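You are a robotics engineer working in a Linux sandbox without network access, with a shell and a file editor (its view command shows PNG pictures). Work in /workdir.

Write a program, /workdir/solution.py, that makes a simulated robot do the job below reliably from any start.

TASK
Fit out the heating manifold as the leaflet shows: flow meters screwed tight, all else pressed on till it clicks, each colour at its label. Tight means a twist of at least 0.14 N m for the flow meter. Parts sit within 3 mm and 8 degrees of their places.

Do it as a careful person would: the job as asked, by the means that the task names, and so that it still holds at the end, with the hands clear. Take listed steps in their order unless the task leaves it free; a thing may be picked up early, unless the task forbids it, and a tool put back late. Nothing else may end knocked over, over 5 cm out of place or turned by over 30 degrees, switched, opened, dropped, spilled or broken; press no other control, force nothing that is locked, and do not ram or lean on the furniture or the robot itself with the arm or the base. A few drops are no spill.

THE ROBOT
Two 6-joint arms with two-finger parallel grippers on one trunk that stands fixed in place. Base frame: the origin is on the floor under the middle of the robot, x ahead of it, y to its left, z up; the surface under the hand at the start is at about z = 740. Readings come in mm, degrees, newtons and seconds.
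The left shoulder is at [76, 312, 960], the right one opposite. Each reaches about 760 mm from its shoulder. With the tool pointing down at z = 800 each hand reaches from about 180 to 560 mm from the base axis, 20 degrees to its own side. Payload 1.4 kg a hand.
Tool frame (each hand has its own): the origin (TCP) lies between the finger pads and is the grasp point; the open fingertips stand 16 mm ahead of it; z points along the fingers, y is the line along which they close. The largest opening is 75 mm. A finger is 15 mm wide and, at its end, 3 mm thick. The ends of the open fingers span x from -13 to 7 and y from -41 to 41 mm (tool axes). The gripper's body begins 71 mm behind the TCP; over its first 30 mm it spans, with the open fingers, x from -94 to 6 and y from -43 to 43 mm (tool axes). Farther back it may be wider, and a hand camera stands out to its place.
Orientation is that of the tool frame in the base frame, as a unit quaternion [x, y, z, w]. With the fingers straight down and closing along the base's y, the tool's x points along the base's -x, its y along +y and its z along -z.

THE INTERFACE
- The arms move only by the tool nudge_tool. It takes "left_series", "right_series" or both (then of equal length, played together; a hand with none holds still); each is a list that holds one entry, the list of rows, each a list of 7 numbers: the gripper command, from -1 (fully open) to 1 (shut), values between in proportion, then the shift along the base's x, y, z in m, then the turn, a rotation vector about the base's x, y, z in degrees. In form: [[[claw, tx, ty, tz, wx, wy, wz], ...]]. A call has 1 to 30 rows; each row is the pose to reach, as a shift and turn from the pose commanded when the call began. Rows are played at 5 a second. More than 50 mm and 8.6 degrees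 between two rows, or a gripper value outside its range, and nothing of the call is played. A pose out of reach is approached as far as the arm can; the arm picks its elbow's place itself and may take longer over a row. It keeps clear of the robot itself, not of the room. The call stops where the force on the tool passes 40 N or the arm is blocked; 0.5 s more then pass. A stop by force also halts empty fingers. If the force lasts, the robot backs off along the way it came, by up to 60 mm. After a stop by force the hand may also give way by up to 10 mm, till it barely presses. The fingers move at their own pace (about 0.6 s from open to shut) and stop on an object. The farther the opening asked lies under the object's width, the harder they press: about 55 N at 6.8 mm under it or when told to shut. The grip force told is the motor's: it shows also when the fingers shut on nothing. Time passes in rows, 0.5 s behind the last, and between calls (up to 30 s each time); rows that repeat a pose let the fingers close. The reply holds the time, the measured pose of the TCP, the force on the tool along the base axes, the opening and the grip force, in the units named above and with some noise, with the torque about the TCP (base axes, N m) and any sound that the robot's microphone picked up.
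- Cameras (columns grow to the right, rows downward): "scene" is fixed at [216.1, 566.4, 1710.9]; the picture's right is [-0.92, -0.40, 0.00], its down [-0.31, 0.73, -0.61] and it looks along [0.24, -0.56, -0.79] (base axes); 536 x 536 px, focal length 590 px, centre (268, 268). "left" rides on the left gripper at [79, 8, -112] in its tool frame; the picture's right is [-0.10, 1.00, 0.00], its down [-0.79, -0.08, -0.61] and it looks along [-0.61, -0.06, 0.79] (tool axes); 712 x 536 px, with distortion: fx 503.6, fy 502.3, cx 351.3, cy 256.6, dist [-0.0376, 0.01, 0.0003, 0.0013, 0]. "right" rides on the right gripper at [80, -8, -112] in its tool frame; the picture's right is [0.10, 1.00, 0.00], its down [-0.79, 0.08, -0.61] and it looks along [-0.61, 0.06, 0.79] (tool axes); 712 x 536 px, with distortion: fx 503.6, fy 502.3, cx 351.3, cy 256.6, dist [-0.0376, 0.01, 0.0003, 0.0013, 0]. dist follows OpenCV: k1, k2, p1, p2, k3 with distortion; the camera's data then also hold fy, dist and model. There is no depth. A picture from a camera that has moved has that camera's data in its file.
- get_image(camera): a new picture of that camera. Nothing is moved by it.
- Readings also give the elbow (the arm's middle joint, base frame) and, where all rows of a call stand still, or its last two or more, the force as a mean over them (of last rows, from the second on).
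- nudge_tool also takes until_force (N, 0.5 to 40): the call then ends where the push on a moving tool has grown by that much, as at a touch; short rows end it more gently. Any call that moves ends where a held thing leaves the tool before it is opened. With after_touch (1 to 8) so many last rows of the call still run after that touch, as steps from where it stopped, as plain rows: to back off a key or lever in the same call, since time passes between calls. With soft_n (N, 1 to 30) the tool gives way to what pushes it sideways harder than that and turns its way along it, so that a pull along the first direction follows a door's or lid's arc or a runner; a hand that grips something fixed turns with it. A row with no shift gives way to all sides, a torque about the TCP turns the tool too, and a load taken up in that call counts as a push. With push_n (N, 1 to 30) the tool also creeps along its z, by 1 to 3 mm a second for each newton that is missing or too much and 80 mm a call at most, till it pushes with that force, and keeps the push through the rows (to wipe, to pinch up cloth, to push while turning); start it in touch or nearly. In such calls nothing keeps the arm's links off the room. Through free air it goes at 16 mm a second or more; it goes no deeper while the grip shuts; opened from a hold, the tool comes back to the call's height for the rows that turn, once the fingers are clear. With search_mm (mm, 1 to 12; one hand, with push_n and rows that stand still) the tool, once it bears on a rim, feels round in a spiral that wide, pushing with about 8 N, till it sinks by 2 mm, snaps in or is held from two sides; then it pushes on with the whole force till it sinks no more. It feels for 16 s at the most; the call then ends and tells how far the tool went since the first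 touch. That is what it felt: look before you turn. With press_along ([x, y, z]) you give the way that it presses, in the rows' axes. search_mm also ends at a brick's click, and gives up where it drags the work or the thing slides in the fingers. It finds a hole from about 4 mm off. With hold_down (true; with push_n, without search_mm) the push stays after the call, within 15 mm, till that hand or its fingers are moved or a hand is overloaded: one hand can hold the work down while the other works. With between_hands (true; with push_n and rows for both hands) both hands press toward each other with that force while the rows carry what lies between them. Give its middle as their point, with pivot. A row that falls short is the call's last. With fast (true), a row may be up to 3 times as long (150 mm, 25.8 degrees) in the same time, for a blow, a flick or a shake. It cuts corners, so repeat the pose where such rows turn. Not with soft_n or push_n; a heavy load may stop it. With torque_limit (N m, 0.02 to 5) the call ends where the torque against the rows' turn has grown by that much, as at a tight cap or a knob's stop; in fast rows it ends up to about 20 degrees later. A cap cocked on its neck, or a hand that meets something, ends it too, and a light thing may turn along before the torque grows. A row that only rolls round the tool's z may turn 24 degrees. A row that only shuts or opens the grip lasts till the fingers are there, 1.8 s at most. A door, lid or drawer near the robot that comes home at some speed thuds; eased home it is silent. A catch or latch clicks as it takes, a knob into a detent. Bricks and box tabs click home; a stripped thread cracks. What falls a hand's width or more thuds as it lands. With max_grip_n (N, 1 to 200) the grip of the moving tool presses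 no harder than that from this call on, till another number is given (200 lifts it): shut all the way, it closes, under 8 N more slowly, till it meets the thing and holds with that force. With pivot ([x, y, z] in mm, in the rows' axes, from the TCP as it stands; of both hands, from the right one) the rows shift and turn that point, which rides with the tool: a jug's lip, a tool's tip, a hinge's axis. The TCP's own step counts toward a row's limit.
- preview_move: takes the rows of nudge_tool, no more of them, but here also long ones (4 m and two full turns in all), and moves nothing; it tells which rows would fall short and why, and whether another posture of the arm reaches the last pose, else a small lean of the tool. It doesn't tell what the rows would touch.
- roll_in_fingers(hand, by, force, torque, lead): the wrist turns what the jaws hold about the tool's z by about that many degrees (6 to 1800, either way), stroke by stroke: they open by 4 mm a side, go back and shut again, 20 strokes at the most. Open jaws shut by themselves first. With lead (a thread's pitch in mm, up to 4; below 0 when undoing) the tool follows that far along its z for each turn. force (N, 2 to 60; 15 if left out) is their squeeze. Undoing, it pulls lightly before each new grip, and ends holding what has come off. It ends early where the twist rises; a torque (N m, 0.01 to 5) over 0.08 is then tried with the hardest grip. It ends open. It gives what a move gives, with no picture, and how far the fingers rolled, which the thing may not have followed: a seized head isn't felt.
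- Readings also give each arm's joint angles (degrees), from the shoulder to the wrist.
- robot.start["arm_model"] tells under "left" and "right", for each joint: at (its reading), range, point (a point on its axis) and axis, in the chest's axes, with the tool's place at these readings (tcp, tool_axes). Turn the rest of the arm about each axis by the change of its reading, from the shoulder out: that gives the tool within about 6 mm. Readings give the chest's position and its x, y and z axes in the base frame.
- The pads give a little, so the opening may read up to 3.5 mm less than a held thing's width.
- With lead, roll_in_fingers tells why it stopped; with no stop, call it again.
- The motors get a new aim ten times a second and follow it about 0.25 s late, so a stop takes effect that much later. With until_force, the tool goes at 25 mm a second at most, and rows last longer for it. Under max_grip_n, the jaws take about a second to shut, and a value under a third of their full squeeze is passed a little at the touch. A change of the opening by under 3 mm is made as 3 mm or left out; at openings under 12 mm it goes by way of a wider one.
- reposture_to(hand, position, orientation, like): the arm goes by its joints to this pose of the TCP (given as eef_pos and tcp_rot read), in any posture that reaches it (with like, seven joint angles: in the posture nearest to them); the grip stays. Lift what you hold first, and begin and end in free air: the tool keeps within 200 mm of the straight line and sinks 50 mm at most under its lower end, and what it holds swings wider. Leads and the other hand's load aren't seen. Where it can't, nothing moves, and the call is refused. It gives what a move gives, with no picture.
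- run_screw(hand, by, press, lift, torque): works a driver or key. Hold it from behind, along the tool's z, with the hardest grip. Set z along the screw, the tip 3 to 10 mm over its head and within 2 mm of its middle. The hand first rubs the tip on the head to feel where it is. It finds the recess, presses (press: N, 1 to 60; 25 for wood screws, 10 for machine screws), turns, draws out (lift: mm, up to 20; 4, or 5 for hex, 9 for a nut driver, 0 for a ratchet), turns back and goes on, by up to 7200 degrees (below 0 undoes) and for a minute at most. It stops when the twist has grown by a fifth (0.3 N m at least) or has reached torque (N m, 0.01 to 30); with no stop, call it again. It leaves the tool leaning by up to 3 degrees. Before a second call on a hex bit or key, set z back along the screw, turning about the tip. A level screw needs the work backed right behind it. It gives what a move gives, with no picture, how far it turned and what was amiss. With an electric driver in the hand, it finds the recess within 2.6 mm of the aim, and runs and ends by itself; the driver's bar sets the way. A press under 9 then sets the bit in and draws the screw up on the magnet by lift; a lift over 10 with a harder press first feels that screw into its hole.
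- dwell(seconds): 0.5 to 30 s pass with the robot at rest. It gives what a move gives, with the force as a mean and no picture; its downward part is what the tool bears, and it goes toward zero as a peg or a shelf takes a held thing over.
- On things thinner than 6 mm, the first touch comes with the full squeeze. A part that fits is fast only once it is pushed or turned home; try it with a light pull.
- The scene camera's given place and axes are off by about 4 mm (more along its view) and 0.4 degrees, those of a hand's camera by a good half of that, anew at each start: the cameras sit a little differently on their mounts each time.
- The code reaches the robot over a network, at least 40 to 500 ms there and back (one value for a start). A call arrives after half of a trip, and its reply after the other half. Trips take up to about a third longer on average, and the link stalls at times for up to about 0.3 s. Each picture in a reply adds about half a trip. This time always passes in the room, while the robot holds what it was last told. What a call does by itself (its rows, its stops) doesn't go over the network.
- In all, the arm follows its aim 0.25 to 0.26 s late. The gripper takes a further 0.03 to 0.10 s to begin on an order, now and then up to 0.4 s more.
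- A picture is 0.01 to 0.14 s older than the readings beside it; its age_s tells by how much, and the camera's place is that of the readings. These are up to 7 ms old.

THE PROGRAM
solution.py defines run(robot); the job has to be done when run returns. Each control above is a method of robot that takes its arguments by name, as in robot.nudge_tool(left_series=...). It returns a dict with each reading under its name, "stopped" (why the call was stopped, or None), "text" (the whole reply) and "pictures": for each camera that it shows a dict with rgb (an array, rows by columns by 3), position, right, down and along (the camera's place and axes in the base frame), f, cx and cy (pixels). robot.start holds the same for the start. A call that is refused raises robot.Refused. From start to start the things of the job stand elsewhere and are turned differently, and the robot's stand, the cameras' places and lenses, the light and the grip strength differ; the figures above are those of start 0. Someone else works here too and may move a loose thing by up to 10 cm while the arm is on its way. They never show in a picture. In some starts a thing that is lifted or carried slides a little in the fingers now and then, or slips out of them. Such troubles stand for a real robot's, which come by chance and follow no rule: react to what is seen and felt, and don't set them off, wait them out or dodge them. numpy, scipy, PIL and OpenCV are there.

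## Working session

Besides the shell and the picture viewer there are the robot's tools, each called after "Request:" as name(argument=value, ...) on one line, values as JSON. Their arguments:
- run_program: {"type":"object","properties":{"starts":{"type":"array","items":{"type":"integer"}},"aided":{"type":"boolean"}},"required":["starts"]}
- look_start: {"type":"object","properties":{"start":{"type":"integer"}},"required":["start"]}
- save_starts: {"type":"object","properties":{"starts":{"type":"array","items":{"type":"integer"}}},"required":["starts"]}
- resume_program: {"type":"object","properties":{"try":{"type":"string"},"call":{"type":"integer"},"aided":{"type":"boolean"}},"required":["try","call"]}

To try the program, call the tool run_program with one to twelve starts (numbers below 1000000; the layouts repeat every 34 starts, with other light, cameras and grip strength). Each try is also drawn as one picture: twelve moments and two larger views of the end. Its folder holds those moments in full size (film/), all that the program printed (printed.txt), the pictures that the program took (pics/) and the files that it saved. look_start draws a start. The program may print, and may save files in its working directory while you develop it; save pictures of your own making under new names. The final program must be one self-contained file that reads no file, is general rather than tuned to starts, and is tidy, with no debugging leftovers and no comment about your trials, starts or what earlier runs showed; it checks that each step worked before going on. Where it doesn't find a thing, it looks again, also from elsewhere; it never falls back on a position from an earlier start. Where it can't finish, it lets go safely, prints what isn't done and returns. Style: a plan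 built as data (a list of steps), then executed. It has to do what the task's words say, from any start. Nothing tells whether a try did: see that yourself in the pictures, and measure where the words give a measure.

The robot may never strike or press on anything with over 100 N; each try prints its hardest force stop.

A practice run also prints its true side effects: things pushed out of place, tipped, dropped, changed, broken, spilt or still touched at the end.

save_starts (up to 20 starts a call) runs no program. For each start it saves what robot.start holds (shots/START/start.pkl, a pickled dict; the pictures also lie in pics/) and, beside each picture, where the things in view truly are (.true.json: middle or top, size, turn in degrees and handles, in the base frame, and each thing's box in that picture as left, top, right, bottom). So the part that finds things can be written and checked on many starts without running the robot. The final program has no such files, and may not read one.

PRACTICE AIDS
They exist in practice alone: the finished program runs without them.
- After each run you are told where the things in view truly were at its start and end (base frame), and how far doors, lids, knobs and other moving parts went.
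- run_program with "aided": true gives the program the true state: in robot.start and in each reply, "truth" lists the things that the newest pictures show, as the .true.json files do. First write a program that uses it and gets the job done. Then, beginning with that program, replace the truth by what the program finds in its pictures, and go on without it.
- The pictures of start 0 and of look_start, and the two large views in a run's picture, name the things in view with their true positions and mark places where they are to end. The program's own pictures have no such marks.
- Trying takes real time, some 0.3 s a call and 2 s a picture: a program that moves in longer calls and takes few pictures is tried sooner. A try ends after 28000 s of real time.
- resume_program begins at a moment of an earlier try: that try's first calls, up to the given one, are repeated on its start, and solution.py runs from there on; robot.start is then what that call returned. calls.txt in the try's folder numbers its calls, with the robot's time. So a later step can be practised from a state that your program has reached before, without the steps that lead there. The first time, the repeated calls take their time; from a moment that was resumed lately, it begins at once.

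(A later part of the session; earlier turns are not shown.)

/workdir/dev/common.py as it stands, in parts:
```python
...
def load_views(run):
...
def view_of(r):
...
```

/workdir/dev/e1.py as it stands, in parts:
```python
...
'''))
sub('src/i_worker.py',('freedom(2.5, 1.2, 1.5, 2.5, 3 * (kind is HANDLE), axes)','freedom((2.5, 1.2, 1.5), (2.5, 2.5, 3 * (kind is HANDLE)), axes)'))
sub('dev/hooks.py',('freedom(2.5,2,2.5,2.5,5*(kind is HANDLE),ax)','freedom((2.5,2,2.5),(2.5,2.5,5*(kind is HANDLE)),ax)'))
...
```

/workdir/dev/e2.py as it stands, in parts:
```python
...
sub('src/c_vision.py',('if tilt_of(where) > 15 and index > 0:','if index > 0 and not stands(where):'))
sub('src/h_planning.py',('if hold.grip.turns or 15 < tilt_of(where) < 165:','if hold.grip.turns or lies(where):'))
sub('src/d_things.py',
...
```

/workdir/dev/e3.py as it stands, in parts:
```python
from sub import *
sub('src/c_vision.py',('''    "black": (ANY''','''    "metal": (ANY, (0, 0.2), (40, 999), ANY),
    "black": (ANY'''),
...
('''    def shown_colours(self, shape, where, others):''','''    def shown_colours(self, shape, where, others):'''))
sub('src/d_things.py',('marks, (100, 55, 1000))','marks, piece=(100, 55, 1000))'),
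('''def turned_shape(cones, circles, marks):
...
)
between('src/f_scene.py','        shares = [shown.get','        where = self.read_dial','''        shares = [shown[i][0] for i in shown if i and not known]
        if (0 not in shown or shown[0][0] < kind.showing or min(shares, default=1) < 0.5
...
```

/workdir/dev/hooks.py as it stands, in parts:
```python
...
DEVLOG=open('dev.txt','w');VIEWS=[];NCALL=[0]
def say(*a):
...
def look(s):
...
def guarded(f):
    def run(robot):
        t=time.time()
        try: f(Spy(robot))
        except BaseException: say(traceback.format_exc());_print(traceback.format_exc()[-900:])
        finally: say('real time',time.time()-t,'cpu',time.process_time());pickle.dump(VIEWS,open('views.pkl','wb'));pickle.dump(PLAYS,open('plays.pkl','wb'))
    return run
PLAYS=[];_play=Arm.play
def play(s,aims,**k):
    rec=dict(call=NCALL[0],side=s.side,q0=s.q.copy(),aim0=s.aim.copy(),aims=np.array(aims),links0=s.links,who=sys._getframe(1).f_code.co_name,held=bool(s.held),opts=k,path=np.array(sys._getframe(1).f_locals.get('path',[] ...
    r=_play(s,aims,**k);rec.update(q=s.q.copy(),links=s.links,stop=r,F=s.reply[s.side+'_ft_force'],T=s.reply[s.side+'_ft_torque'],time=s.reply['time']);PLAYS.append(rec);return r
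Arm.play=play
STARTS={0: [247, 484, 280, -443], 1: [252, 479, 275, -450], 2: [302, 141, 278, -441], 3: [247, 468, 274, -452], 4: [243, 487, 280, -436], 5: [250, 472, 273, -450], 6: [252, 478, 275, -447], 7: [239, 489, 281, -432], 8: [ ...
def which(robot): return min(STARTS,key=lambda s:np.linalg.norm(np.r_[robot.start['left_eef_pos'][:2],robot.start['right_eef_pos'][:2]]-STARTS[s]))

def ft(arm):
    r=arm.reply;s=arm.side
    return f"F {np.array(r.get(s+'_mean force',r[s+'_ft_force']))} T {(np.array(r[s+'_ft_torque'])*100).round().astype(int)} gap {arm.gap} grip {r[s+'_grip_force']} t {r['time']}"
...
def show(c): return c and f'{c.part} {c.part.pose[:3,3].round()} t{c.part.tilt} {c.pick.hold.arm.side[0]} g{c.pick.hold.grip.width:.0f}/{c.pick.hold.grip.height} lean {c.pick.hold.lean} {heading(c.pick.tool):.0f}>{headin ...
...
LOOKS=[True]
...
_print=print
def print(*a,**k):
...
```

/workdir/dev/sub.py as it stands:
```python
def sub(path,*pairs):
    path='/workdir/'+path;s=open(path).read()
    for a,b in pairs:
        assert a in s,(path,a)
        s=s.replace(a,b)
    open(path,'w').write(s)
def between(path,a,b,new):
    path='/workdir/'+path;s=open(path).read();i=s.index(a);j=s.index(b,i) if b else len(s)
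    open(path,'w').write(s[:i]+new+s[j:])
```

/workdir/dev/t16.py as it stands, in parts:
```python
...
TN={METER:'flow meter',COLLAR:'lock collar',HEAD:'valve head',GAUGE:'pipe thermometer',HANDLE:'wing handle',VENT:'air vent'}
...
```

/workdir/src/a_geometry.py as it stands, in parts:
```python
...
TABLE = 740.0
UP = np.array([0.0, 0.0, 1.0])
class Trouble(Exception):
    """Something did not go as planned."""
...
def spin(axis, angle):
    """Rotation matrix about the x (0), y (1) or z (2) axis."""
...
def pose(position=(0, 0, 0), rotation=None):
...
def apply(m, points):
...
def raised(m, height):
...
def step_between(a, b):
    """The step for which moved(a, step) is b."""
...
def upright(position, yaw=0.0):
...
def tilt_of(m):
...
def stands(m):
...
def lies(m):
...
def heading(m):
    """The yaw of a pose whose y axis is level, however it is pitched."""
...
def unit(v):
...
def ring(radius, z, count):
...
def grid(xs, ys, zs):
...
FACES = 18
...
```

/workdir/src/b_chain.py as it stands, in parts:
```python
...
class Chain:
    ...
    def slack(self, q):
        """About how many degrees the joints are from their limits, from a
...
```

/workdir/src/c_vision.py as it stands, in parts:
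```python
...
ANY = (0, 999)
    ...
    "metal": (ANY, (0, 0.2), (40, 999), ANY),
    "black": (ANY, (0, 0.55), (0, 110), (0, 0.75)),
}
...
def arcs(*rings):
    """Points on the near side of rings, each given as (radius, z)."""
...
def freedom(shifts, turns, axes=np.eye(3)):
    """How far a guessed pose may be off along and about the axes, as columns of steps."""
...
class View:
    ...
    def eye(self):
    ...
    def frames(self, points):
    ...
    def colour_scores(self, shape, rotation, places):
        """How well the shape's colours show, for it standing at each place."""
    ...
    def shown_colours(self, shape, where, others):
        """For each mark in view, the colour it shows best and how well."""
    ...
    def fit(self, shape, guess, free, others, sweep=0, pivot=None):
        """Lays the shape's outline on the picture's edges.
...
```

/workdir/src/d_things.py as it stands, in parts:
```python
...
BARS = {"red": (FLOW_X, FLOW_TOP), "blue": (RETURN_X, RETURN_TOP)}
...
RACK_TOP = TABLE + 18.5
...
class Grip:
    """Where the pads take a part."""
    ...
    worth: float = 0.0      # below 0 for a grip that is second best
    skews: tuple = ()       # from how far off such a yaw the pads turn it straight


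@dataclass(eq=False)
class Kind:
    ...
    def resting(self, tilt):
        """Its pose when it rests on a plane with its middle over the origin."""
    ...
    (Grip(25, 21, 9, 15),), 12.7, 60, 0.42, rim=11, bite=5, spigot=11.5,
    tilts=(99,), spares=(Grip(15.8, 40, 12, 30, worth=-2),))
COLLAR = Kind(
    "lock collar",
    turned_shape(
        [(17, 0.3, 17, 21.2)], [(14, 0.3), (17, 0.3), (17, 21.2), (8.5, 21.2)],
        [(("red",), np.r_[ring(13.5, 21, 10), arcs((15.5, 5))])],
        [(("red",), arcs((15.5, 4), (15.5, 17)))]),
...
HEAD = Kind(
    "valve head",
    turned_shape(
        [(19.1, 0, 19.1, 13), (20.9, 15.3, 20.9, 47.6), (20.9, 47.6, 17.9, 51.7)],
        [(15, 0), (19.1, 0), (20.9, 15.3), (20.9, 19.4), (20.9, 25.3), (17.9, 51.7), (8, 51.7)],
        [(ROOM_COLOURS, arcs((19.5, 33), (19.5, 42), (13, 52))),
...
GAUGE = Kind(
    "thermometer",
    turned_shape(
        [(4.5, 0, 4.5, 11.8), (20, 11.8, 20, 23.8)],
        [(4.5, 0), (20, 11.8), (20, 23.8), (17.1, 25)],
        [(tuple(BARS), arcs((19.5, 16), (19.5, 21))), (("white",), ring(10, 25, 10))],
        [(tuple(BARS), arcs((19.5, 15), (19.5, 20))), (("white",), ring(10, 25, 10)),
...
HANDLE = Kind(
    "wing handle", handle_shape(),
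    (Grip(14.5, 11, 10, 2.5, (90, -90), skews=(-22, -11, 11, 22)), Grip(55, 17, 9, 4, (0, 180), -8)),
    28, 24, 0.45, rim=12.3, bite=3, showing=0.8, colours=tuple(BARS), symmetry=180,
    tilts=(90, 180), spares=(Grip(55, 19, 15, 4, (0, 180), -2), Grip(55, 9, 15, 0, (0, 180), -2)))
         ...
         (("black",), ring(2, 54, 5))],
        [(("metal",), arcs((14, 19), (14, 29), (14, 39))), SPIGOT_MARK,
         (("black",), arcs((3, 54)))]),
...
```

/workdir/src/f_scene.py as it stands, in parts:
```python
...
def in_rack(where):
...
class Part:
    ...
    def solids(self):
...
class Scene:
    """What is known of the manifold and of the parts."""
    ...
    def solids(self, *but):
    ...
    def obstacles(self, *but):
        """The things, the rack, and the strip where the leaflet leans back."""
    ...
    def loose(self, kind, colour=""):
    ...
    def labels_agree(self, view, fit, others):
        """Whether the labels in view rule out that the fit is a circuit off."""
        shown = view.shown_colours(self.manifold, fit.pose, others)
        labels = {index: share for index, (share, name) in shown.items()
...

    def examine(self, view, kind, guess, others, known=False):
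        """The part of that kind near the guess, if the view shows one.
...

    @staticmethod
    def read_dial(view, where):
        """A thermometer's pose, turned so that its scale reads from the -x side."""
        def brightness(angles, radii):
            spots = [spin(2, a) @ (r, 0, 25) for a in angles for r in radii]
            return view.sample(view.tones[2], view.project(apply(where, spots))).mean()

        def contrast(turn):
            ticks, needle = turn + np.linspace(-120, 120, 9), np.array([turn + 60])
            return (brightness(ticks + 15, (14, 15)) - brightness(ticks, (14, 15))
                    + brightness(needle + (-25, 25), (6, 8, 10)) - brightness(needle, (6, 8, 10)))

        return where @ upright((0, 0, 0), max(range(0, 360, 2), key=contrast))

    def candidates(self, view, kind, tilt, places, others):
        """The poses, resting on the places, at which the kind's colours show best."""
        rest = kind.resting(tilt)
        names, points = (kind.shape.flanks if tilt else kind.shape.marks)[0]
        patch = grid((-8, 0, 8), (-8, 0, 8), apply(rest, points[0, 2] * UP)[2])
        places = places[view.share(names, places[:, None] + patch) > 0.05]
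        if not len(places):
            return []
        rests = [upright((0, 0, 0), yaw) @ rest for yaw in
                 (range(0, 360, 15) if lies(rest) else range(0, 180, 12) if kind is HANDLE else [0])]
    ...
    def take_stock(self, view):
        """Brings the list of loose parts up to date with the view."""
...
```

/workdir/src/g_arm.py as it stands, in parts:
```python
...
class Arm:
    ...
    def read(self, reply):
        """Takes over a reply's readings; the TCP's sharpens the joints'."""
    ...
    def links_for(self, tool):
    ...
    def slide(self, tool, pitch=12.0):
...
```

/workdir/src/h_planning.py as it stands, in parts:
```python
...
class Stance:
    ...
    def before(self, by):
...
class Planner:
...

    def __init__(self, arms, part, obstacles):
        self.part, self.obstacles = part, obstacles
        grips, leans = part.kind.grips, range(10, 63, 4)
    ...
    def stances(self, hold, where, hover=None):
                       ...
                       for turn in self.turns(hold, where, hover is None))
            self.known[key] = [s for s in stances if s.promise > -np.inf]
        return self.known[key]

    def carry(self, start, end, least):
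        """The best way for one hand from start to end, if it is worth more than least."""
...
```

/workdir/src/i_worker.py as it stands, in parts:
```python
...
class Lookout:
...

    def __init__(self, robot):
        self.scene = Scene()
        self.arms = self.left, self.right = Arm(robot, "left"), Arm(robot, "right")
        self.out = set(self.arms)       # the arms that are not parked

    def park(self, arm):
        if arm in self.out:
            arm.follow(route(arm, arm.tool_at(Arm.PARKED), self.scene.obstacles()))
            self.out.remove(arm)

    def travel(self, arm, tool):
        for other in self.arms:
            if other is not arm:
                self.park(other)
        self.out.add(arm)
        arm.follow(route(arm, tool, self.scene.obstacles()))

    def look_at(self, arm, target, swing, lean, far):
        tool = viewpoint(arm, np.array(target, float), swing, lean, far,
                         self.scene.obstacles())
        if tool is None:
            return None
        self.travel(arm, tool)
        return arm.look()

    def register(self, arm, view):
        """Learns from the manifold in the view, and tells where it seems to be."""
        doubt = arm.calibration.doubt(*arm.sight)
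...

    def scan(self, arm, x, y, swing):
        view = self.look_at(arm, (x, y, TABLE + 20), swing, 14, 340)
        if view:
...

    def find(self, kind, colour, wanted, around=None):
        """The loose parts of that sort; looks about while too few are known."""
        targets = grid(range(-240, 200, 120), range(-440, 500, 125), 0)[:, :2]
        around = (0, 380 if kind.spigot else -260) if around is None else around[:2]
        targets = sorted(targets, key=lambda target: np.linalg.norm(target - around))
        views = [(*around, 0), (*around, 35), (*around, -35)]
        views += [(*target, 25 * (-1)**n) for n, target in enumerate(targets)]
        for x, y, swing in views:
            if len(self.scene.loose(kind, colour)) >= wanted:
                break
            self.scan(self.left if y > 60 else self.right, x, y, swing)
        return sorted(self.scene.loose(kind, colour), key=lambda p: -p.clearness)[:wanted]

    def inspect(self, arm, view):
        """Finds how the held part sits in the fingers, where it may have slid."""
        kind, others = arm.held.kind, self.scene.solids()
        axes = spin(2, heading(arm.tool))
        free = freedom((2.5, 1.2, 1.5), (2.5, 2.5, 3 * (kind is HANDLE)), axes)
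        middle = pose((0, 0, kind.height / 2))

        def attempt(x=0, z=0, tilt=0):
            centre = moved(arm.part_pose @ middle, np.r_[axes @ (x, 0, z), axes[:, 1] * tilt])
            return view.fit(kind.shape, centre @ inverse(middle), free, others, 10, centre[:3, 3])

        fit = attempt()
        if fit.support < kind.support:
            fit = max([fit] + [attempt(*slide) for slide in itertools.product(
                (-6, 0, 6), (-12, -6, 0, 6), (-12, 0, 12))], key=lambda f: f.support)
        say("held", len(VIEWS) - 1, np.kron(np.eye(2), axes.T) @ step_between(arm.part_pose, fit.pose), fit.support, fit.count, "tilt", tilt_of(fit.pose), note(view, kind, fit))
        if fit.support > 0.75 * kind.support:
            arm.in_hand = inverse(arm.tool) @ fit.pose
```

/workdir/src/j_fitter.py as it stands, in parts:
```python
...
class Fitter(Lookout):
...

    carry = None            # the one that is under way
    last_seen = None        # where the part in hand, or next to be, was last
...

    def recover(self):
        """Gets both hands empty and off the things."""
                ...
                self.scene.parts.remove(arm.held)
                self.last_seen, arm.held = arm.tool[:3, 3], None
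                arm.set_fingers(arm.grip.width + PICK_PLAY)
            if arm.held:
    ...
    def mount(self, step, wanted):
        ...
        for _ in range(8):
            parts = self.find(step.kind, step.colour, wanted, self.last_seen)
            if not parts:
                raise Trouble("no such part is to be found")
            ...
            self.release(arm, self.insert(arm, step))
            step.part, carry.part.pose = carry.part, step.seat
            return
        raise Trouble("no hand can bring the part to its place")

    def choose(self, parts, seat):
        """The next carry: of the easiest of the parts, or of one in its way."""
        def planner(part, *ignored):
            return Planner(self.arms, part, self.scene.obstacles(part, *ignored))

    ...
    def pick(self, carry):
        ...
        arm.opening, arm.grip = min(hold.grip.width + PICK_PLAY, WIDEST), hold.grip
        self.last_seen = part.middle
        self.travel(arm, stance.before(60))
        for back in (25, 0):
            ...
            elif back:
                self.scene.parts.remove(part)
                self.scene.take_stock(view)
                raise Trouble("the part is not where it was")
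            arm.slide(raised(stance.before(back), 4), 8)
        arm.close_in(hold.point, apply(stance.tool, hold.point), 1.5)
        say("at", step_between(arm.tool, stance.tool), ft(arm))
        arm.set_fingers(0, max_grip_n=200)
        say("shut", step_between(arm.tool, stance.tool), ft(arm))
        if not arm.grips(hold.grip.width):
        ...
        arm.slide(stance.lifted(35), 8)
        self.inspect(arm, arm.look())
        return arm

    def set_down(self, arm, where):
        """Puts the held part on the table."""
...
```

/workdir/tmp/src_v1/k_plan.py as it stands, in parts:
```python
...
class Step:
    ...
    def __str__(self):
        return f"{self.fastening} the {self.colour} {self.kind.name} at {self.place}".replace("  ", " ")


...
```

```bash
cd /workdir/dev; python - <<'E'
from sub import *
sub('src/c_vision.py',('''    "black": (ANY''','''    "tan": ((10, 70), (0, 0.38), (40, 999), ANY),
    "black": (ANY'''))
sub('src/d_things.py',('[(("metal",), arcs((14, 19)','[(("metal", "tan"), arcs((14, 19)'))
E
cat > t19.py <<'E'
from t16 import *
for s,i in ((35,57),(35,58),(40,57),(40,58)):
    r=load_views(f'022_start{s}')[i];v=view_of(r);sc=Scene();k=GAUGE
    for x in r['truth']:
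        if x['name']==TN[k] and x['tilt']<5:
            g=pose((x['centre'][0]-534.6,x['centre'][1]+77.3,RACK_TOP-11.8))
            if not v.frames(g[None,:3,3])[0]: continue
            f=v.fit(k.shape,g,freedom((4,4,1.5),(0,0,0)),sc.solids(),10);p=sc.examine(v,k,g,sc.solids())
            pl=f.pose[:3,3]+grid(np.arange(-5,6,3.5),np.arange(-5,6,3.5),0)
            print(s,i,f.support,f.count,v.shown_colours(k.shape,f.pose,sc.solids()),p and p.clearness,v.colour_scores(k.shape,np.eye(3),pl).min(0).max(),np.degrees(np.arccos(unit(v.eye-g[:3,3])[2])))
E
python t19.py
```

```text
35 57 0.8542851634021619 131 {0: (np.float32(0.34023437), 'blue'), 1: (np.float32(1.0), 'white')} 0.8288512132273268 1.0 23.27952528654154
35 58 0.8680197336444812 130 {0: (np.float32(0.74375), 'blue'), 1: (np.float32(1.0), 'white')} 0.8425718309813407 0.946875 23.5811639712954
40 57 0.8871704682770483 130 {0: (np.float32(0.296875), 'blue'), 1: (np.float32(1.0), 'white')} None 0.99794924 23.87580608066427
40 58 0.9031623463686401 130 {0: (np.float32(0.6585938), 'blue'), 1: (np.float32(1.0), 'white')} 1.0795411621978763 0.9875 24.302382749537113
```

```bash
cd /workdir/dev; python - <<'E'
from sub import *
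sub('src/d_things.py',('''[(tuple(BARS), arcs((19.5, 16), (19.5, 21))), (("white",), ring(10, 25, 10))],''','''[(tuple(BARS), np.r_[arcs((19.5, 19)), ring(18.6, 23.8, 10)]),
         (("white",), ring(10, 25, 10))],'''))
E
(python t17.py vent,thermo,meter > ../tmp/o1.txt &  python t17.py collar,head,handle > ../tmp/o2.txt; wait); cat ../tmp/o1.txt ../tmp/o2.txt
```

```text
35 air ve 38 None 8s
35 air ve 74 None 0:BAD(d852 t88 c0.42) 2:BAD(d847 t89 c0.31) 7s
40 air ve 38 None 2:BAD(d788 t90 c0.57) 4s
40 air ve 74 None 7s
45 air ve 38 None 0:BAD(d796 t88 c0.54) 2:BAD(d795 t88 c0.63) 5s
45 air ve 69 None 9s
46 air ve 33 None 1:BAD(d790 t87 c0.50) 5s
46 air ve 69 None 0:BAD(d865 t93 c0.44) 2:BAD(d836 t96 c0.43) 9s
35 flow m 32 99 2s
35 flow m 62 65 0:BAD(d2 t96 c0.58) 2:ok(d1 t97 c0.46) 5s
35 flow m 68 94 0:ok(d1 t94 c0.53) 2:ok(d3 t93 c0.61) 4s
40 flow m 32 99 3s
40 flow m 62 0 2:ok(d4 t97 c0.47) 3s
40 flow m 68 0 4s
45 flow m 32 99 1:ok(d2 t100 c0.65) 2s
45 flow m 57 99 0:ok(d2 t97 c0.67) 4s
45 flow m 63 0 1:BAD(d22 t102 c0.46) 2:ok(d4 t95 c0.64) 2:ok(d3 t98 c0.40) 3s
46 flow m 27 99 0:ok(d1 t100 c0.63) 1:ok(d2 t100 c0.63) 2:ok(d2 t93 c0.56) 3s
46 flow m 57 122 0:BAD(d14 t106 c0.38) 2:BAD(d229 t91 c0.14) 4s
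46 flow m 63 0 0:ok(d2 t97 c0.39) 2:ok(d6 t95 c0.51) 2:BAD(d18 t104 c0.44) 5s
35 thermo 26 180 1:ok(d1 t180 c0.84) 2:ok(d1 t180 c0.68) 3s
35 thermo 56 0 0:BAD(d6 t38 c0.58) 1:BAD(d9 t31 c0.62) 2:BAD(d8 t34 c0.63) 2:ok(d2 t180 c0.45) 5s
40 thermo 26 180 2:ok(d3 t180 c0.83) 3s
40 thermo 56 0 0:BAD(d6 t38 c0.60) 1:BAD(d13 t34 c0.60) 2:BAD(d12 t28 c0.64) 0s
45 thermo 26 180 1:ok(d1 t180 c0.70) 2:ok(d2 t180 c0.87) 3s
46 thermo 51 0 1:BAD(d7 t29 c0.67) 1:BAD(d9 t31 c0.59) 2:BAD(d8 t25 c0.47) 1s
35 lock c 44 90 0:BAD(d11 t97 c0.57) 1:ok(d2 t89 c0.65) 2:ok(d2 t81 c0.47) 3s
35 lock c 92 90 0:ok(d1 t91 c0.72) 1:ok(d5 t89 c0.73) 2:ok(d2 t90 c0.68) 3s
40 lock c 44 180 0:ok(d3 t180 c0.99) 1:ok(d3 t180 c0.82) 1:BAD(d37 t98 c0.37) 2:ok(d2 t180 c0.85) 3s
40 lock c 87 0 1:ok(d3 t180 c0.37) 1:BAD(d31 t82 c0.31) 3s
45 lock c 44 90 0:ok(d3 t90 c0.74) 1:ok(d3 t92 c0.71) 2:ok(d3 t93 c0.75) 3s
45 lock c 87 None 0:BAD(d796 t0 c0.83) 0:BAD(d811 t180 c0.63) 1:BAD(d778 t0 c0.47) 1:BAD(d797 t0 c0.45) 2:BAD(d812 t180 c0.76) 2:BAD(d778 t0 c0.72) 3s
46 lock c 39 90 1:ok(d2 t90 c0.62) 2:ok(d2 t90 c0.59) 3s
46 lock c 87 0 1:ok(d4 t88 c0.49) 2s
35 valve  80 180 0s
40 valve  93 90 1:ok(d3 t91 c0.71) 2s
45 valve  75 0 4s
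45 valve  93 None 0:BAD(d807 t92 c0.55) 0:BAD(d836 t0 c0.50) 1:BAD(d807 t90 c0.61) 2:BAD(d808 t91 c0.59) 2:BAD(d836 t0 c0.53) 3s
46 valve  75 90 2:ok(d3 t90 c0.47) 3s
46 valve  93 180 0:ok(d3 t180 c0.49) 0:BAD(d12 t89 c0.38) 1:ok(d3 t180 c0.78) 1:ok(d6 t89 c0.35) 2:ok(d3 t180 c0.55) 2s
35 wing h 50 90 0:ok(d3 t90 c0.41) 1:ok(d5 t91 c0.53) 2:ok(d7 t87 c0.47) 2s
35 wing h 86 0 0s
40 wing h 50 0 2s
40 wing h 81 0 2:BAD(d2 t180 c0.58) 0s
45 wing h 50 0 2s
45 wing h 81 90 0:ok(d3 t87 c0.62) 1:ok(d2 t84 c0.64) 2:ok(d2 t88 c0.63) 0s
46 wing h 45 180 0:ok(d3 t180 c0.58) 1:ok(d3 t180 c0.62) 2:ok(d1 t180 c0.63) 2s
46 wing h 81 90 0:ok(d2 t92 c0.60) 1:ok(d2 t92 c0.66) 2:ok(d2 t90 c0.62) 0s
```

```bash
cd /workdir/dev; cat >> t19.py <<'E'
            near=sc.PLACES[np.linalg.norm(sc.PLACES[:,:2]-g[:2,3],axis=1)<40]
            for c in sc.candidates(v,k,0,near+(RACK_TOP-11.8)*UP,sc.solids()):
                f2=v.fit(k.shape,c,freedom((4,4,1.5),(0,0,0)),sc.solids(),10);print('   ',c[:3,3]-f.pose[:3,3],f2.pose[:3,3]-f.pose[:3,3],f2.support,v.shown_colours(k.shape,f2.pose,sc.solids()))
r=load_views('022_start35')[80];v=view_of(r);k=HEAD;g=upright((38,-351,TABLE))@k.resting(180);f=v.fit(k.shape,g,freedom((4,4,1.5),(0,0,0)),sc.solids(),10);print(f.support,f.count,v.shown_colours(k.shape,f.pose,sc.solids()),v.colour_scores(k.shape,g[:3,:3],f.pose[None,:3,3]).T)
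E
python t19.py
```

```text
35 57 0.8542851634021619 131 {0: (np.float32(0.5509115), 'blue'), 1: (np.float32(1.0), 'white')} 0.8288512132273268 0.4205729 23.27952528654154
35 58 0.8680197336444812 130 {0: (np.float32(0.6704427), 'blue'), 1: (np.float32(1.0), 'white')} 0.8425718309813407 0.4658203 23.5811639712954
40 57 0.8871704682770483 130 {0: (np.float32(0.4675781), 'blue'), 1: (np.float32(1.0), 'white')} 1.0639784972262014 0.43320313 23.87580608066427
40 58 0.9031623463686401 130 {0: (np.float32(0.6652344), 'blue'), 1: (np.float32(1.0), 'white')} 1.0795411621978763 0.470638 24.302382749537113
0.0 0 {} [[0.00 0.00 0.00]]
```

```bash
cd /workdir/dev; cat > e4.py <<'E'
from sub import *
sub('src/f_scene.py',('''        patch = grid((-8, 0, 8), (-8, 0, 8), apply(rest, points[0, 2] * UP)[2])
        places = places[view.share(names, places[:, None] + patch) > 0.05]''','''        patch = np.vstack([ring(share * kind.radius, apply(rest, points[0, 2] * UP)[2], 7)
                           for share in (0.4, 0.9)])
        places = places[view.share(names, places[:, None] + patch) > 0.1]'''))
between('src/f_scene.py','    def examine(','        shown = view.shown','''    @staticmethod
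    def best_fit(view, kind, guess, others):
        """Fits the kind's outline near the guess.  The part may be the other way
        up, or propped on something, if that suits the picture clearly better."""
        def attempt(where, propped=False):
            turns = 0, 12 * propped, 10 * (lies(where) or kind is HANDLE)
            free = freedom((4, 4, 6 if propped else 1.5), turns, spin(2, heading(where)))
            return view.fit(kind.shape, where, free, others, 10, apply(where, middle))

        middle = kind.height / 2 * UP
        fit = attempt(guess)
        rivals = [attempt(fit.pose, True)] if lies(guess) and fit.support > 0.3 else []
        if kind in (COLLAR, HANDLE) and fit.support > 0.3:
            rivals.append(attempt(fit.pose @ pose(2 * middle, spin(1, 180))))
        return max([fit, *rivals], key=lambda f: f.support + 0.04 * ((f is fit) + stands(f.pose)))

    def examine(self, view, kind, guess, others, known=False):
        """The part of that kind near the guess, if the view shows one.
        Of a known part only the main colour has to show."""
        level = RACK_TOP if in_rack(guess) else TABLE
        others = np.vstack([others, [[(0, 0, 1, 0.5 - level)] * FACES]])
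        fit = self.best_fit(view, kind, guess, others)
''')
E
python e4.py; (python t17.py vent,thermo,meter > ../tmp/o1.txt &  python t17.py collar,head,handle > ../tmp/o2.txt; wait); cat ../tmp/o1.txt ../tmp/o2.txt | grep -v "^.. [a-z ]* [0-9]* [0-9None]* [0-9]*s$"
```

```text
35 air ve 74 None 0:BAD(d852 t90 c0.42) 2:BAD(d849 t90 c0.28) 9s
40 air ve 38 None 1:BAD(d788 t90 c0.49) 2:BAD(d789 t89 c0.62) 4s
45 air ve 38 None 0:BAD(d794 t90 c0.53) 2:BAD(d794 t90 c0.59) 4s
46 air ve 33 None 1:BAD(d790 t87 c0.50) 4s
46 air ve 69 None 0:BAD(d858 t96 c0.29) 6s
35 flow m 32 99 2:BAD(d326 t99 c0.17) 2s
35 flow m 62 65 0:BAD(d6 t99 c0.57) 2:ok(d5 t96 c0.46) 3s
35 flow m 68 94 0:ok(d1 t94 c0.52) 2:ok(d1 t93 c0.62) 3s
40 flow m 62 0 2:ok(d3 t99 c0.48) 3s
45 flow m 32 99 1:ok(d1 t99 c0.66) 2s
45 flow m 57 99 0:ok(d1 t99 c0.66) 4s
45 flow m 63 0 1:ok(d2 t99 c0.46) 2:ok(d2 t96 c0.63) 2:ok(d1 t99 c0.39) 4s
46 flow m 27 99 0:ok(d1 t99 c0.64) 1:ok(d2 t99 c0.63) 2:ok(d1 t99 c0.62) 3s
46 flow m 57 122 0:BAD(d16 t105 c0.37) 4s
46 flow m 63 0 0:ok(d2 t99 c0.44) 2:ok(d6 t109 c0.47) 2:ok(d2 t99 c0.47) 4s
35 thermo 26 180 1:ok(d1 t180 c0.84) 2:ok(d1 t180 c0.68) 5s
35 thermo 56 0 2:ok(d2 t180 c0.45) 7s
40 thermo 26 180 0:BAD(d5 t105 c0.56) 2:ok(d3 t180 c0.83) 5s
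45 thermo 26 180 0:BAD(d14 t102 c0.40) 1:ok(d1 t180 c0.70) 2:ok(d2 t180 c0.87) 4s
46 thermo 51 0 2:BAD(d9 t28 c0.54) 2s
35 lock c 44 90 0:ok(d4 t95 c0.55) 1:ok(d2 t90 c0.67) 2:ok(d3 t80 c0.47) 3s
35 lock c 92 90 0:ok(d2 t91 c0.71) 1:ok(d2 t90 c0.72) 2:ok(d2 t90 c0.68) 3s
40 lock c 44 180 0:ok(d3 t180 c0.81) 1:ok(d3 t180 c0.82) 1:BAD(d38 t101 c0.36) 2:ok(d3 t180 c0.85) 3s
40 lock c 87 0 1:ok(d4 t180 c0.38) 4s
45 lock c 44 90 0:ok(d3 t90 c0.73) 1:ok(d1 t90 c0.70) 2:ok(d1 t90 c0.79) 3s
45 lock c 87 None 0:BAD(d796 t0 c0.83) 0:BAD(d811 t180 c0.63) 1:BAD(d778 t0 c0.47) 1:BAD(d797 t0 c0.45) 2:BAD(d812 t180 c0.76) 2:BAD(d778 t0 c0.72) 4s
46 lock c 39 90 1:ok(d2 t90 c0.62) 2:ok(d2 t90 c0.59) 3s
46 lock c 87 0 1:ok(d2 t89 c0.49) 2s
40 valve  93 90 1:ok(d4 t89 c0.87) 3s
45 valve  93 None 0:BAD(d806 t90 c0.56) 0:BAD(d836 t0 c0.50) 1:BAD(d807 t90 c0.60) 2:BAD(d808 t91 c0.59) 2:BAD(d836 t0 c0.53) 3s
46 valve  75 90 2:ok(d3 t90 c0.48) 3s
46 valve  93 180 0:ok(d3 t180 c0.49) 0:BAD(d9 t89 c0.38) 1:ok(d3 t180 c0.78) 1:ok(d6 t89 c0.35) 2:ok(d3 t180 c0.55) 3s
35 wing h 50 90 0:ok(d2 t90 c0.43) 1:ok(d2 t90 c0.55) 2:ok(d1 t90 c0.49) 2s
45 wing h 81 90 0:ok(d1 t87 c0.62) 1:ok(d0 t87 c0.72) 2:ok(d2 t89 c0.64) 0s
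46 wing h 45 180 0:ok(d3 t180 c0.58) 1:ok(d3 t180 c0.62) 2:ok(d1 t180 c0.63) 1s
46 wing h 81 90 0:ok(d1 t90 c0.63) 1:ok(d1 t90 c0.68) 2:ok(d2 t90 c0.65) 0s
```

```bash
cd /workdir/dev; cat > e5.py <<'E'
from sub import *
sub('src/d_things.py',('''    skews: tuple = ()       # from how far off such a yaw the pads turn it straight
''','''    skews: tuple = ()       # from how far off such a yaw the pads turn it straight
    force: float = 200.0    # the most that they may squeeze
'''),('Grip(15.8, 40, 12, 30, worth=-2)','Grip(15.8, 40, 12, 30, worth=-2, force=30)'))
sub('src/h_planning.py',('''    def __init__(self, arms, part, obstacles):
        self.part, self.obstacles = part, obstacles''','''    def __init__(self, arms, part, obstacles, shunned=()):
        """shunned holds tool poses that have led to trouble."""
        self.part, self.obstacles, self.shunned = part, obstacles, shunned'''),
('''            self.known[key] = [s for s in stances if s.promise > -np.inf]
''','''            self.known[key] = [s for s in stances if s.promise > -np.inf]
            for stance, tool in itertools.product(self.known[key], self.shunned):
                stance.promise -= 6 * (np.linalg.norm(step_between(stance.tool, tool)) < 18)
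'''))
between('src/i_worker.py','    def find(','    def inspect(','''    def find(self, kind, colour, wanted, around=None):
        """The loose parts of that sort; looks about while too few are known."""
        around = (0, 380 if kind.spigot else -260) if around is None else around[:2]
        targets = grid(range(-250, 200, 85), range(-460, 520, 120), 0)[:, :2]
        targets = sorted(targets, key=lambda target: np.linalg.norm(target - around))
        views = [(*around, 0), (*around, 45), (*around, -45)]
        views += [(*target, 35 * (n % 3 - 1)) for n, target in enumerate(targets)]
        for x, y, swing in views:
            known = self.scene.loose(kind, colour)
            if len(known) >= wanted:
                break
            self.scene.upset.add(kind)
            self.scan(self.nearer_arm(y), x, y, swing)
            for part in self.scene.loose(kind, colour):
                if part not in known:
                    self.confirm(part)
        return sorted(self.scene.loose(kind, colour), key=lambda p: -p.clearness)[:wanted]

    def nearer_arm(self, y):
        return self.left if y > 60 else self.right

    def confirm(self, part):
        """Looks at a newly found part from closer by, and forgets it if it is not seen again."""
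        part.clearness = 0.01
        for swing in (-30, 30, 0):
            self.scan(self.nearer_arm(part.middle[1]), *part.middle[:2], swing, 260)
            if part.clearness > 0.6 or part not in self.scene.parts:
                return
        if part.clearness < 0.25:
            self.scene.parts.remove(part)

''')
sub('src/i_worker.py',('''    def scan(self, arm, x, y, swing):
        view = self.look_at(arm, (x, y, TABLE + 20), swing, 14, 340)''','''    def scan(self, arm, x, y, swing, far=340):
        view = self.look_at(arm, (x, y, TABLE + 20), swing, 14, far)'''),
('''        free = freedom((2.5, 1.2, 1.5), (2.5, 2.5, 3 * (kind is HANDLE)), axes)''','''        turns = 2.5, 2.5, 3 * (kind is HANDLE or lies(arm.part_pose))
        free = freedom((2.5, 1.2, 1.5), turns, axes)'''))
between('src/j_fitter.py','    carry = None ','    def recover(','''    def __init__(self, robot):
        super().__init__(robot)
        self.carry = None       # the one that is under way
        self.stance = None      # the end of it that the hand is working at
        self.shunned = []       # the tool poses at which there was trouble
        self.last_seen = None   # where the part in hand, or next to be, was last

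    def carry_out(self, step, wanted):
        """Does one step; wanted parts of its sort should still be loose."""
        self.shunned, self.last_seen = [], None
        for _ in range(8):
            try:
                self.recover()
                if step.part is None:
                    self.mount(step, wanted)
                if step.part.state == "seated":
                    self.tighten(step)
                return
            except Trouble as trouble:
                print(f"Trying to {step}: {trouble}.")
                say("TROUBLE", step, trouble)
                if self.stance:
                    self.shunned.append(self.stance.tool)
                    self.stance = None
        raise Trouble(f"gave up trying to {step}")

''')
sub('src/j_fitter.py',('''            parts = self.find(step.kind, step.colour, wanted, self.last_seen)
''','''            if self.last_seen is not None and np.linalg.norm(self.last_seen - step.seat[:3, 3]) < 90:
                self.look_into(step)
            parts = self.find(step.kind, step.colour, wanted, self.last_seen)
'''),
('''    def choose(self, parts, seat):''','''    def look_into(self, step):
        """Takes stock of a part that has been left loose in the step's socket."""
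        kind, arm = step.kind, self.nearer_arm(step.seat[1, 3])
        self.last_seen = step.seat[:3, 3] + (-140, 0, 0)
        view = self.look_at(arm, step.seat[:3, 3], 0, 14, 230)
        if view:
            self.register(arm, view)
            others = self.scene.solids(*self.scene.loose(kind, step.colour))
            seen = [self.scene.examine(view, kind, raised(step.seat, high), others, known=True)
                    for high in (0, kind.bite, kind.rim)]
            seen = [part for part in seen if part and part.colour == step.colour]
            self.scene.parts += sorted(seen, key=lambda part: part.clearness)[-1:]

    def choose(self, parts, seat):'''),
('return Planner(self.arms, part, self.scene.obstacles(part, *ignored))','return Planner(self.arms, part, self.scene.obstacles(part, *ignored), self.shunned)'),
('''        self.last_seen = part.middle
''','''        self.stance, self.last_seen = stance, part.middle
'''),
('''                self.scene.parts.remove(part)
                self.scene.take_stock(view)
''','''                self.scene.parts.remove(part)
                self.scene.take_stock(view)
                self.stance = None
'''),
('''        arm.set_fingers(0, max_grip_n=200)
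''','''        if np.linalg.norm(apply(arm.tool, hold.point) - apply(stance.tool, hold.point)) > 7:
            arm.slide(stance.before(60))
            self.confirm(part)
            raise Trouble("the hand does not get down to the part")
        arm.set_fingers(0, max_grip_n=hold.grip.force)
'''),
('''        self.inspect(arm, arm.look())
        return arm
''','''        self.inspect(arm, arm.look())
        self.stance = carry.place
        return arm
'''),
('''                self.last_seen, arm.held = arm.tool[:3, 3], None
''','''                self.last_seen, arm.held, self.shunned = arm.tool[:3, 3], None, []
'''),
('''            step.part, carry.part.pose = carry.part, step.seat
''','''            step.part, carry.part.pose, self.stance = carry.part, step.seat, None
'''))
s=open('/workdir/src/j_fitter.py').read()
s+='''
    def withdraw(self):
        """Leaves both hands empty, open and clear of the work."""
        with suppress(Trouble, self.left.robot.Refused):
            self.recover()
        for arm in self.arms * 2:
            with suppress(Trouble, arm.robot.Refused):
                self.park(arm)
'''
open('/workdir/src/j_fitter.py','w').write(s)
sub('src/k_plan.py',('''        return f"{self.fastening} the {self.colour} {self.kind.name} at {self.place}".replace("  ", " ")
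''','''        name = f"{self.colour} {self.kind.name}".strip()
        return f"{self.fastening} the {name} at {self.place}"

    @property
    def done(self):
        return self.part is not None and self.part.state == "fast"
'''))
s=open('/workdir/src/k_plan.py').read()
s+='''

def run(robot):
    fitter, plan = Fitter(robot), []
    try:
        fitter.survey()
        plan = make_plan(fitter.scene.rooms)
        for step in plan:
            alike = [s for s in plan if (s.kind, s.colour) == (step.kind, step.colour)]
            fitter.carry_out(step, wanted=sum(s.part is None for s in alike))
    except (Trouble, robot.Refused) as trouble:
        print(f"Stopped: {trouble}.")
    fitter.withdraw()
    undone = [str(step) for step in plan if not step.done] if plan else ["the whole job"]
    print(f"Not done: {'; '.join(undone)}." if undone else "The manifold is fitted out.")
'''
open('/workdir/src/k_plan.py','w').write(s)
E
python e5.py; cat > full.py <<'E'

LOOKS[0]=False
_co=Fitter.carry_out
def co(s,st,wanted): _co(s,st,wanted);say('DONE',st)
Fitter.carry_out=co
_sv=Lookout.survey
def sv(s): _sv(s);say('SURVEY',len(s.scene.parts),[(str(p),round(p.clearness,2)) for p in s.scene.parts if p.clearness<.45])
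Lookout.survey=sv
def print(*a,**k):
    if 'file' in k: _print(*a,**k)
    else:
        _print('PRINT',*a,file=DEVLOG,flush=True)
        if not a[0].startswith('Trying'): _print(*[str(x)[:150] for x in a])
run=guarded(run)
E
cd ..; ./mk.sh hooks.py full.py; cd dev; cat > t20.py <<'E'
from testplan import *
w=fitter(0)
for a in w.arms:
    for x,y,sw in w.TABLE_VIEWS[a.side]:
        t=viewpoint(a,np.array([x,y,TABLE+20.]),sw,14,340,w.scene.obstacles());print(a.side,x,y,t is not None and (round(180-tilt_of(t)),round(a.chain.slack(a.links_for(t)))))
for x in range(-250,200,85):
    print(x,''.join('#' if viewpoint(w.nearer_arm(y),np.array([x,y,TABLE+20.]),0,14,340,w.scene.obstacles()) is not None else '.' for y in range(-460,520,120)),''.join('#' if viewpoint(w.nearer_arm(y),np.array([x,y,TABLE+20.]),0,14,260,w.scene.obstacles()) is not None else '.' for y in range(-460,520,120)))
E
python t20.py; (python testplan.py 0 13 > ../tmp/o1.txt & python testplan.py 14 22 > ../tmp/o2.txt; wait); cat ../tmp/o[12].txt | awk '/NOWAY|LOOP|ROUTE|TIGHT/ || ($0~/ w -(2[0-9]|3[0-9])/)' | cut -c1-140
```

```text
left -170 360 (14, 21)
left -80 380 (14, 33)
left 20 370 (14, 27)
right -230 -170 (6, 16)
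right -220 -330 (6, 22)
right -120 -370 (14, 33)
right -20 -340 (14, 29)
right 110 -330 (22, 34)
right 110 -200 (22, 21)
-250 ##.####.# #########
-165 ######### #########
-80 ######### #########
5 ######### #########
90 ######### #########
175 ######### #########
0    blue wing handle [ -22.00 -404.00  740.00] t0 r g14/11 lean 10 -79>45 w -21.6 to [-225.00  120.00] t0 10s 
0    blue wing handle [-225.00  120.00  740.00] t0 l g55/17 lean 30 -45>-0 w -21.6 to [ 50.00 202.50] t0 0s 
13    lock collar [156.00 -97.00 740.00] t0 r g33/13 lean 46 44>15 steep w -21.8 to [-50.00 -82.50] t0 0s 
13    blue wing handle [ -39.00 -406.00  740.00] t0 r g14/11 lean 10 -69>45 w -21.6 to [-225.00  120.00] t0 10s 
13    blue wing handle [-225.00  120.00  740.00] t0 l g55/17 lean 30 -45>-0 w -21.6 to [ 50.00 202.50] t0 0s 
14    lock collar [ 149.00 -102.00  740.00] t0 r g33/13 lean 42 47>15 steep w -30.6 to [-50.00 -82.50] t0 1s 
14    blue wing handle [  99.00 -364.00  740.00] t0 r g55/17 lean 34 10>135 w -21.6 to [-225.00  120.00] t0 9s 
14    blue wing handle [-225.00  120.00  740.00] t0 l g55/17 lean 30 -45>-0 w -21.6 to [ 50.00 202.50] t0 0s 
22    lock collar [ 138.00 -152.00  740.00] t0 r g33/13 lean 30 13>15 steep w -21.1 to [-50.00 -82.50] t0 1s 
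22    blue wing handle [ 111.00 -398.00  740.00] t0 r g55/17 lean 38 -33>135 w -21.6 to [-225.00  120.00] t0 8s 
22    blue wing handle [-225.00  120.00  740.00] t0 l g55/17 lean 30 -45>-0 w -21.6 to [ 50.00 202.50] t0 0s 
```

Request:
run_program(starts=[47,48,56,34])

```text
start 47: the program ran to its end; ended at 1173 s after 497 calls; force stops 0; side effects: none; picture: runs/024_start47/film.png
truly, at the start (base frame, mm): flow meter middle [505.0, 263.0, 777.0], turned -78.0 degrees; flow meter middle [565.0, 276.0, 777.0], turned -78.0 degrees; flow meter middle [626.0, 288.0, 777.0], turned -78.0 degrees; flow meter middle [687.0, 301.0, 777.0], turned -78.0 degrees; lock collar middle [334.0, -212.0, 750.0], turned -102.0 degrees; lock collar middle [461.0, -297.0, 750.0], turned -116.0 degrees; lock collar middle [691.0, -174.0, 750.0], turned -76.0 degrees; lock collar middle [556.0, -310.0, 750.0], turned -101.0 degrees; valve head middle [574.0, -398.0, 766.0], turned -119.0 degrees; valve head middle [344.0, -342.0, 766.0], turned -115.0 degrees; valve head middle [710.0, -273.0, 766.0], turned -104.0 degrees; valve head middle [477.0, -372.0, 766.0], turned -56.0 degrees; pipe thermometer middle [492.0, 322.0, 759.0], turned -78.0 degrees; pipe thermometer middle [553.0, 335.0, 759.0], turned -78.0 degrees; wing handle middle [403.0, -409.0, 752.0], turned -105.0 degrees; wing handle middle [496.0, -483.0, 752.0], turned -69.0 degrees
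truly, at the end (base frame, mm): flow meter middle [485.0, -105.0, 834.0], turned -127.0 degrees; flow meter middle [485.0, -160.0, 834.0], turned -108.0 degrees; lock collar middle [485.0, -105.0, 824.0], turned -55.0 degrees; lock collar middle [691.0, -174.0, 750.0], turned -76.0 degrees; valve head middle [574.0, -398.0, 766.0], turned -119.0 degrees; valve head middle [344.0, -342.0, 766.0], turned -115.0 degrees; valve head middle [710.0, -273.0, 766.0], turned -104.0 degrees; valve head middle [477.0, -372.0, 766.0], turned -56.0 degrees; pipe thermometer middle [492.0, 322.0, 759.0], turned -78.0 degrees; pipe thermometer middle [553.0, 335.0, 759.0], turned -78.0 degrees; wing handle middle [403.0, -409.0, 752.0], turned -105.0 degrees; wing handle middle [496.0, -483.0, 752.0], turned -69.0 degrees; air vent middle [614.0, 347.0, 775.0], turned -78.0 degrees; air vent middle [674.0, 360.0, 775.0], turned -78.0 degrees
Stopped: gave up trying to press on the lock collar at circuit 4.
Not done: press on the lock collar at circuit 4; press on the green valve head at circuit 1; press on the yellow valve head at circuit 2; press on the

start 48: the program ran to its end; ended at 1382 s after 516 calls; force stops 0; side effects: none; picture: runs/024_start48/film.png
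truly, at the start (base frame, mm): flow meter middle [388.0, 233.0, 777.0], turned -64.0 degrees; flow meter middle [444.0, 260.0, 777.0], turned -64.0 degrees; flow meter middle [500.0, 287.0, 777.0], turned -64.0 degrees; flow meter middle [555.0, 315.0, 777.0], turned -64.0 degrees; lock collar middle [369.0, -266.0, 750.0], turned -127.0 degrees; lock collar middle [464.0, -330.0, 750.0], turned -52.0 degrees; lock collar middle [526.0, -311.0, 750.0], turned -92.0 degrees; valve head middle [581.0, -369.0, 766.0], turned -85.0 degrees; valve head middle [318.0, -375.0, 766.0], turned -73.0 degrees; valve head middle [768.0, -323.0, 766.0], turned -105.0 degrees; valve head middle [416.0, -412.0, 766.0], turned -86.0 degrees; pipe thermometer middle [362.0, 287.0, 759.0], turned -64.0 degrees; pipe thermometer middle [417.0, 314.0, 759.0], turned -64.0 degrees; wing handle middle [478.0, -405.0, 752.0], turned -88.0 degrees; wing handle middle [634.0, -441.0, 752.0], turned -80.0 degrees; air vent middle [473.0, 341.0, 775.0], turned -64.0 degrees
truly, at the end (base frame, mm): flow meter middle [485.0, -50.0, 834.0], turned -87.0 degrees; flow meter middle [485.0, 5.0, 834.0], turned -107.0 degrees; flow meter middle [485.0, -160.0, 834.0], turned -100.0 degrees; flow meter middle [485.0, -105.0, 834.0], turned -130.0 degrees; lock collar middle [485.0, 5.0, 824.0], turned -90.0 degrees; lock collar middle [485.0, -105.0, 824.0], turned -44.0 degrees; lock collar middle [684.0, -179.0, 750.0], turned -88.0 degrees; lock collar middle [485.0, -50.0, 824.0], turned -40.0 degrees; valve head middle [581.0, -369.0, 766.0], turned -85.0 degrees; valve head middle [318.0, -375.0, 766.0], turned -73.0 degrees; valve head middle [768.0, -323.0, 766.0], turned -105.0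 degrees; valve head middle [416.0, -412.0, 766.0], turned -86.0 degrees; wing handle middle [478.0, -405.0, 752.0], turned -88.0 degrees; wing handle middle [634.0, -441.0, 752.0], turned -80.0 degrees; parts board middle [458.0, 301.0, 749.0], turned -64.0 degrees
Stopped: gave up trying to press on the lock collar at circuit 4.
Not done: press on the lock collar at circuit 4; press on the green valve head at circuit 1; press on the yellow valve head at circuit 2; press on the

start 56: the program ran to its end; ended at 1314 s after 538 calls; force stops 0; side effects: none; picture: runs/024_start56/film.png
truly, at the start (base frame, mm): flow meter middle [416.0, 242.0, 777.0], turned -85.0 degrees; flow meter middle [477.0, 248.0, 777.0], turned -85.0 degrees; flow meter middle [539.0, 253.0, 777.0], turned -85.0 degrees; flow meter middle [601.0, 259.0, 777.0], turned -85.0 degrees; lock collar middle [386.0, -203.0, 750.0], turned -54.0 degrees; lock collar middle [450.0, -303.0, 750.0], turned -96.0 degrees; lock collar middle [554.0, -301.0, 750.0], turned -90.0 degrees; lock collar middle [673.0, -229.0, 750.0], turned -100.0 degrees; valve head middle [569.0, -366.0, 766.0], turned -114.0 degrees; valve head middle [428.0, -401.0, 766.0], turned -121.0 degrees; valve head middle [729.0, -375.0, 766.0], turned -69.0 degrees; valve head middle [501.0, -383.0, 766.0], turned -84.0 degrees; pipe thermometer middle [410.0, 302.0, 759.0], turned -85.0 degrees; pipe thermometer middle [472.0, 307.0, 759.0], turned -85.0 degrees; wing handle middle [520.0, -503.0, 752.0], turned -102.0 degrees; wing handle middle [646.0, -475.0, 752.0], turned -123.0 degrees
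truly, at the end (base frame, mm): flow meter middle [485.0, -50.0, 834.0], turned -137.0 degrees; flow meter middle [485.0, 5.0, 834.0], turned -129.0 degrees; flow meter middle [485.0, -105.0, 834.0], turned -131.0 degrees; flow meter middle [485.0, -160.0, 834.0], turned -106.0 degrees; lock collar middle [485.0, -50.0, 824.0], turned -9.0 degrees; lock collar middle [485.0, 5.0, 824.0], turned -51.0 degrees; lock collar middle [485.0, -105.0, 824.0], turned 45.0 degrees; lock collar middle [673.0, -229.0, 750.0], turned -100.0 degrees; valve head middle [569.0, -366.0, 766.0], turned -114.0 degrees; valve head middle [428.0, -401.0, 766.0], turned -121.0 degrees; valve head middle [729.0, -375.0, 766.0], turned -69.0 degrees; valve head middle [501.0, -383.0, 766.0], turned -84.0 degrees; pipe thermometer middle [472.0, 307.0, 759.0], turned -85.0 degrees; wing handle middle [520.0, -503.0, 752.0], turned -102.0 degrees; wing handle middle [646.0, -475.0, 752.0], turned -123.0 degrees; air vent middle [534.0, 313.0, 775.0], turned -85.0 degrees
Stopped: gave up trying to press on the lock collar at circuit 4.
Not done: press on the lock collar at circuit 4; press on the green valve head at circuit 1; press on the yellow valve head at circuit 2; press on the

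start 34: the program ran to its end; ended at 1334 s after 524 calls; force stops 0; side effects: none; picture: runs/024_start34/film.png
truly, at the start (base frame, mm): flow meter middle [422.0, 259.0, 777.0], turned -80.0 degrees; flow meter middle [483.0, 270.0, 777.0], turned -80.0 degrees; flow meter middle [545.0, 280.0, 777.0], turned -80.0 degrees; flow meter middle [606.0, 291.0, 777.0], turned -80.0 degrees; lock collar middle [400.0, -180.0, 750.0], turned -90.0 degrees; lock collar middle [424.0, -331.0, 750.0], turned -72.0 degrees; lock collar middle [538.0, -306.0, 750.0], turned -101.0 degrees; valve head middle [583.0, -385.0, 766.0], turned -91.0 degrees; valve head middle [333.0, -349.0, 766.0], turned -51.0 degrees; valve head middle [752.0, -349.0, 766.0], turned -75.0 degrees; valve head middle [515.0, -382.0, 766.0], turned -92.0 degrees; pipe thermometer middle [412.0, 318.0, 759.0], turned -80.0 degrees; pipe thermometer middle [473.0, 329.0, 759.0], turned -80.0 degrees; wing handle middle [463.0, -430.0, 752.0], turned -82.0 degrees; wing handle middle [513.0, -481.0, 752.0], turned -79.0 degrees; air vent middle [534.0, 339.0, 775.0], turned -80.0 degrees
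truly, at the end (base frame, mm): flow meter middle [485.0, 5.0, 834.0], turned -111.0 degrees; flow meter middle [485.0, -160.0, 834.0], turned -97.0 degrees; flow meter middle [485.0, -105.0, 834.0], turned -133.0 degrees; flow meter middle [485.0, -50.0, 834.0], turned -125.0 degrees; lock collar middle [400.0, -180.0, 750.0], turned -90.0 degrees; lock collar middle [485.0, 5.0, 824.0], turned -20.0 degrees; lock collar middle [485.0, -50.0, 824.0], turned -32.0 degrees; valve head middle [583.0, -385.0, 766.0], turned -91.0 degrees; valve head middle [333.0, -349.0, 766.0], turned -51.0 degrees; valve head middle [752.0, -349.0, 766.0], turned -75.0 degrees; valve head middle [515.0, -382.0, 766.0], turned -92.0 degrees; pipe thermometer middle [412.0, 319.0, 759.0], turned -80.0 degrees; pipe thermometer middle [473.0, 329.0, 759.0], turned -80.0 degrees; wing handle middle [463.0, -430.0, 752.0], turned -82.0 degrees; wing handle middle [513.0, -481.0, 752.0], turned -79.0 degrees; air vent middle [534.0, 339.0, 775.0], turned -80.0 degrees
Stopped: gave up trying to press on the lock collar at circuit 4.
Not done: press on the lock collar at circuit 4; press on the green valve head at circuit 1; press on the yellow valve head at circuit 2; press on the
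```

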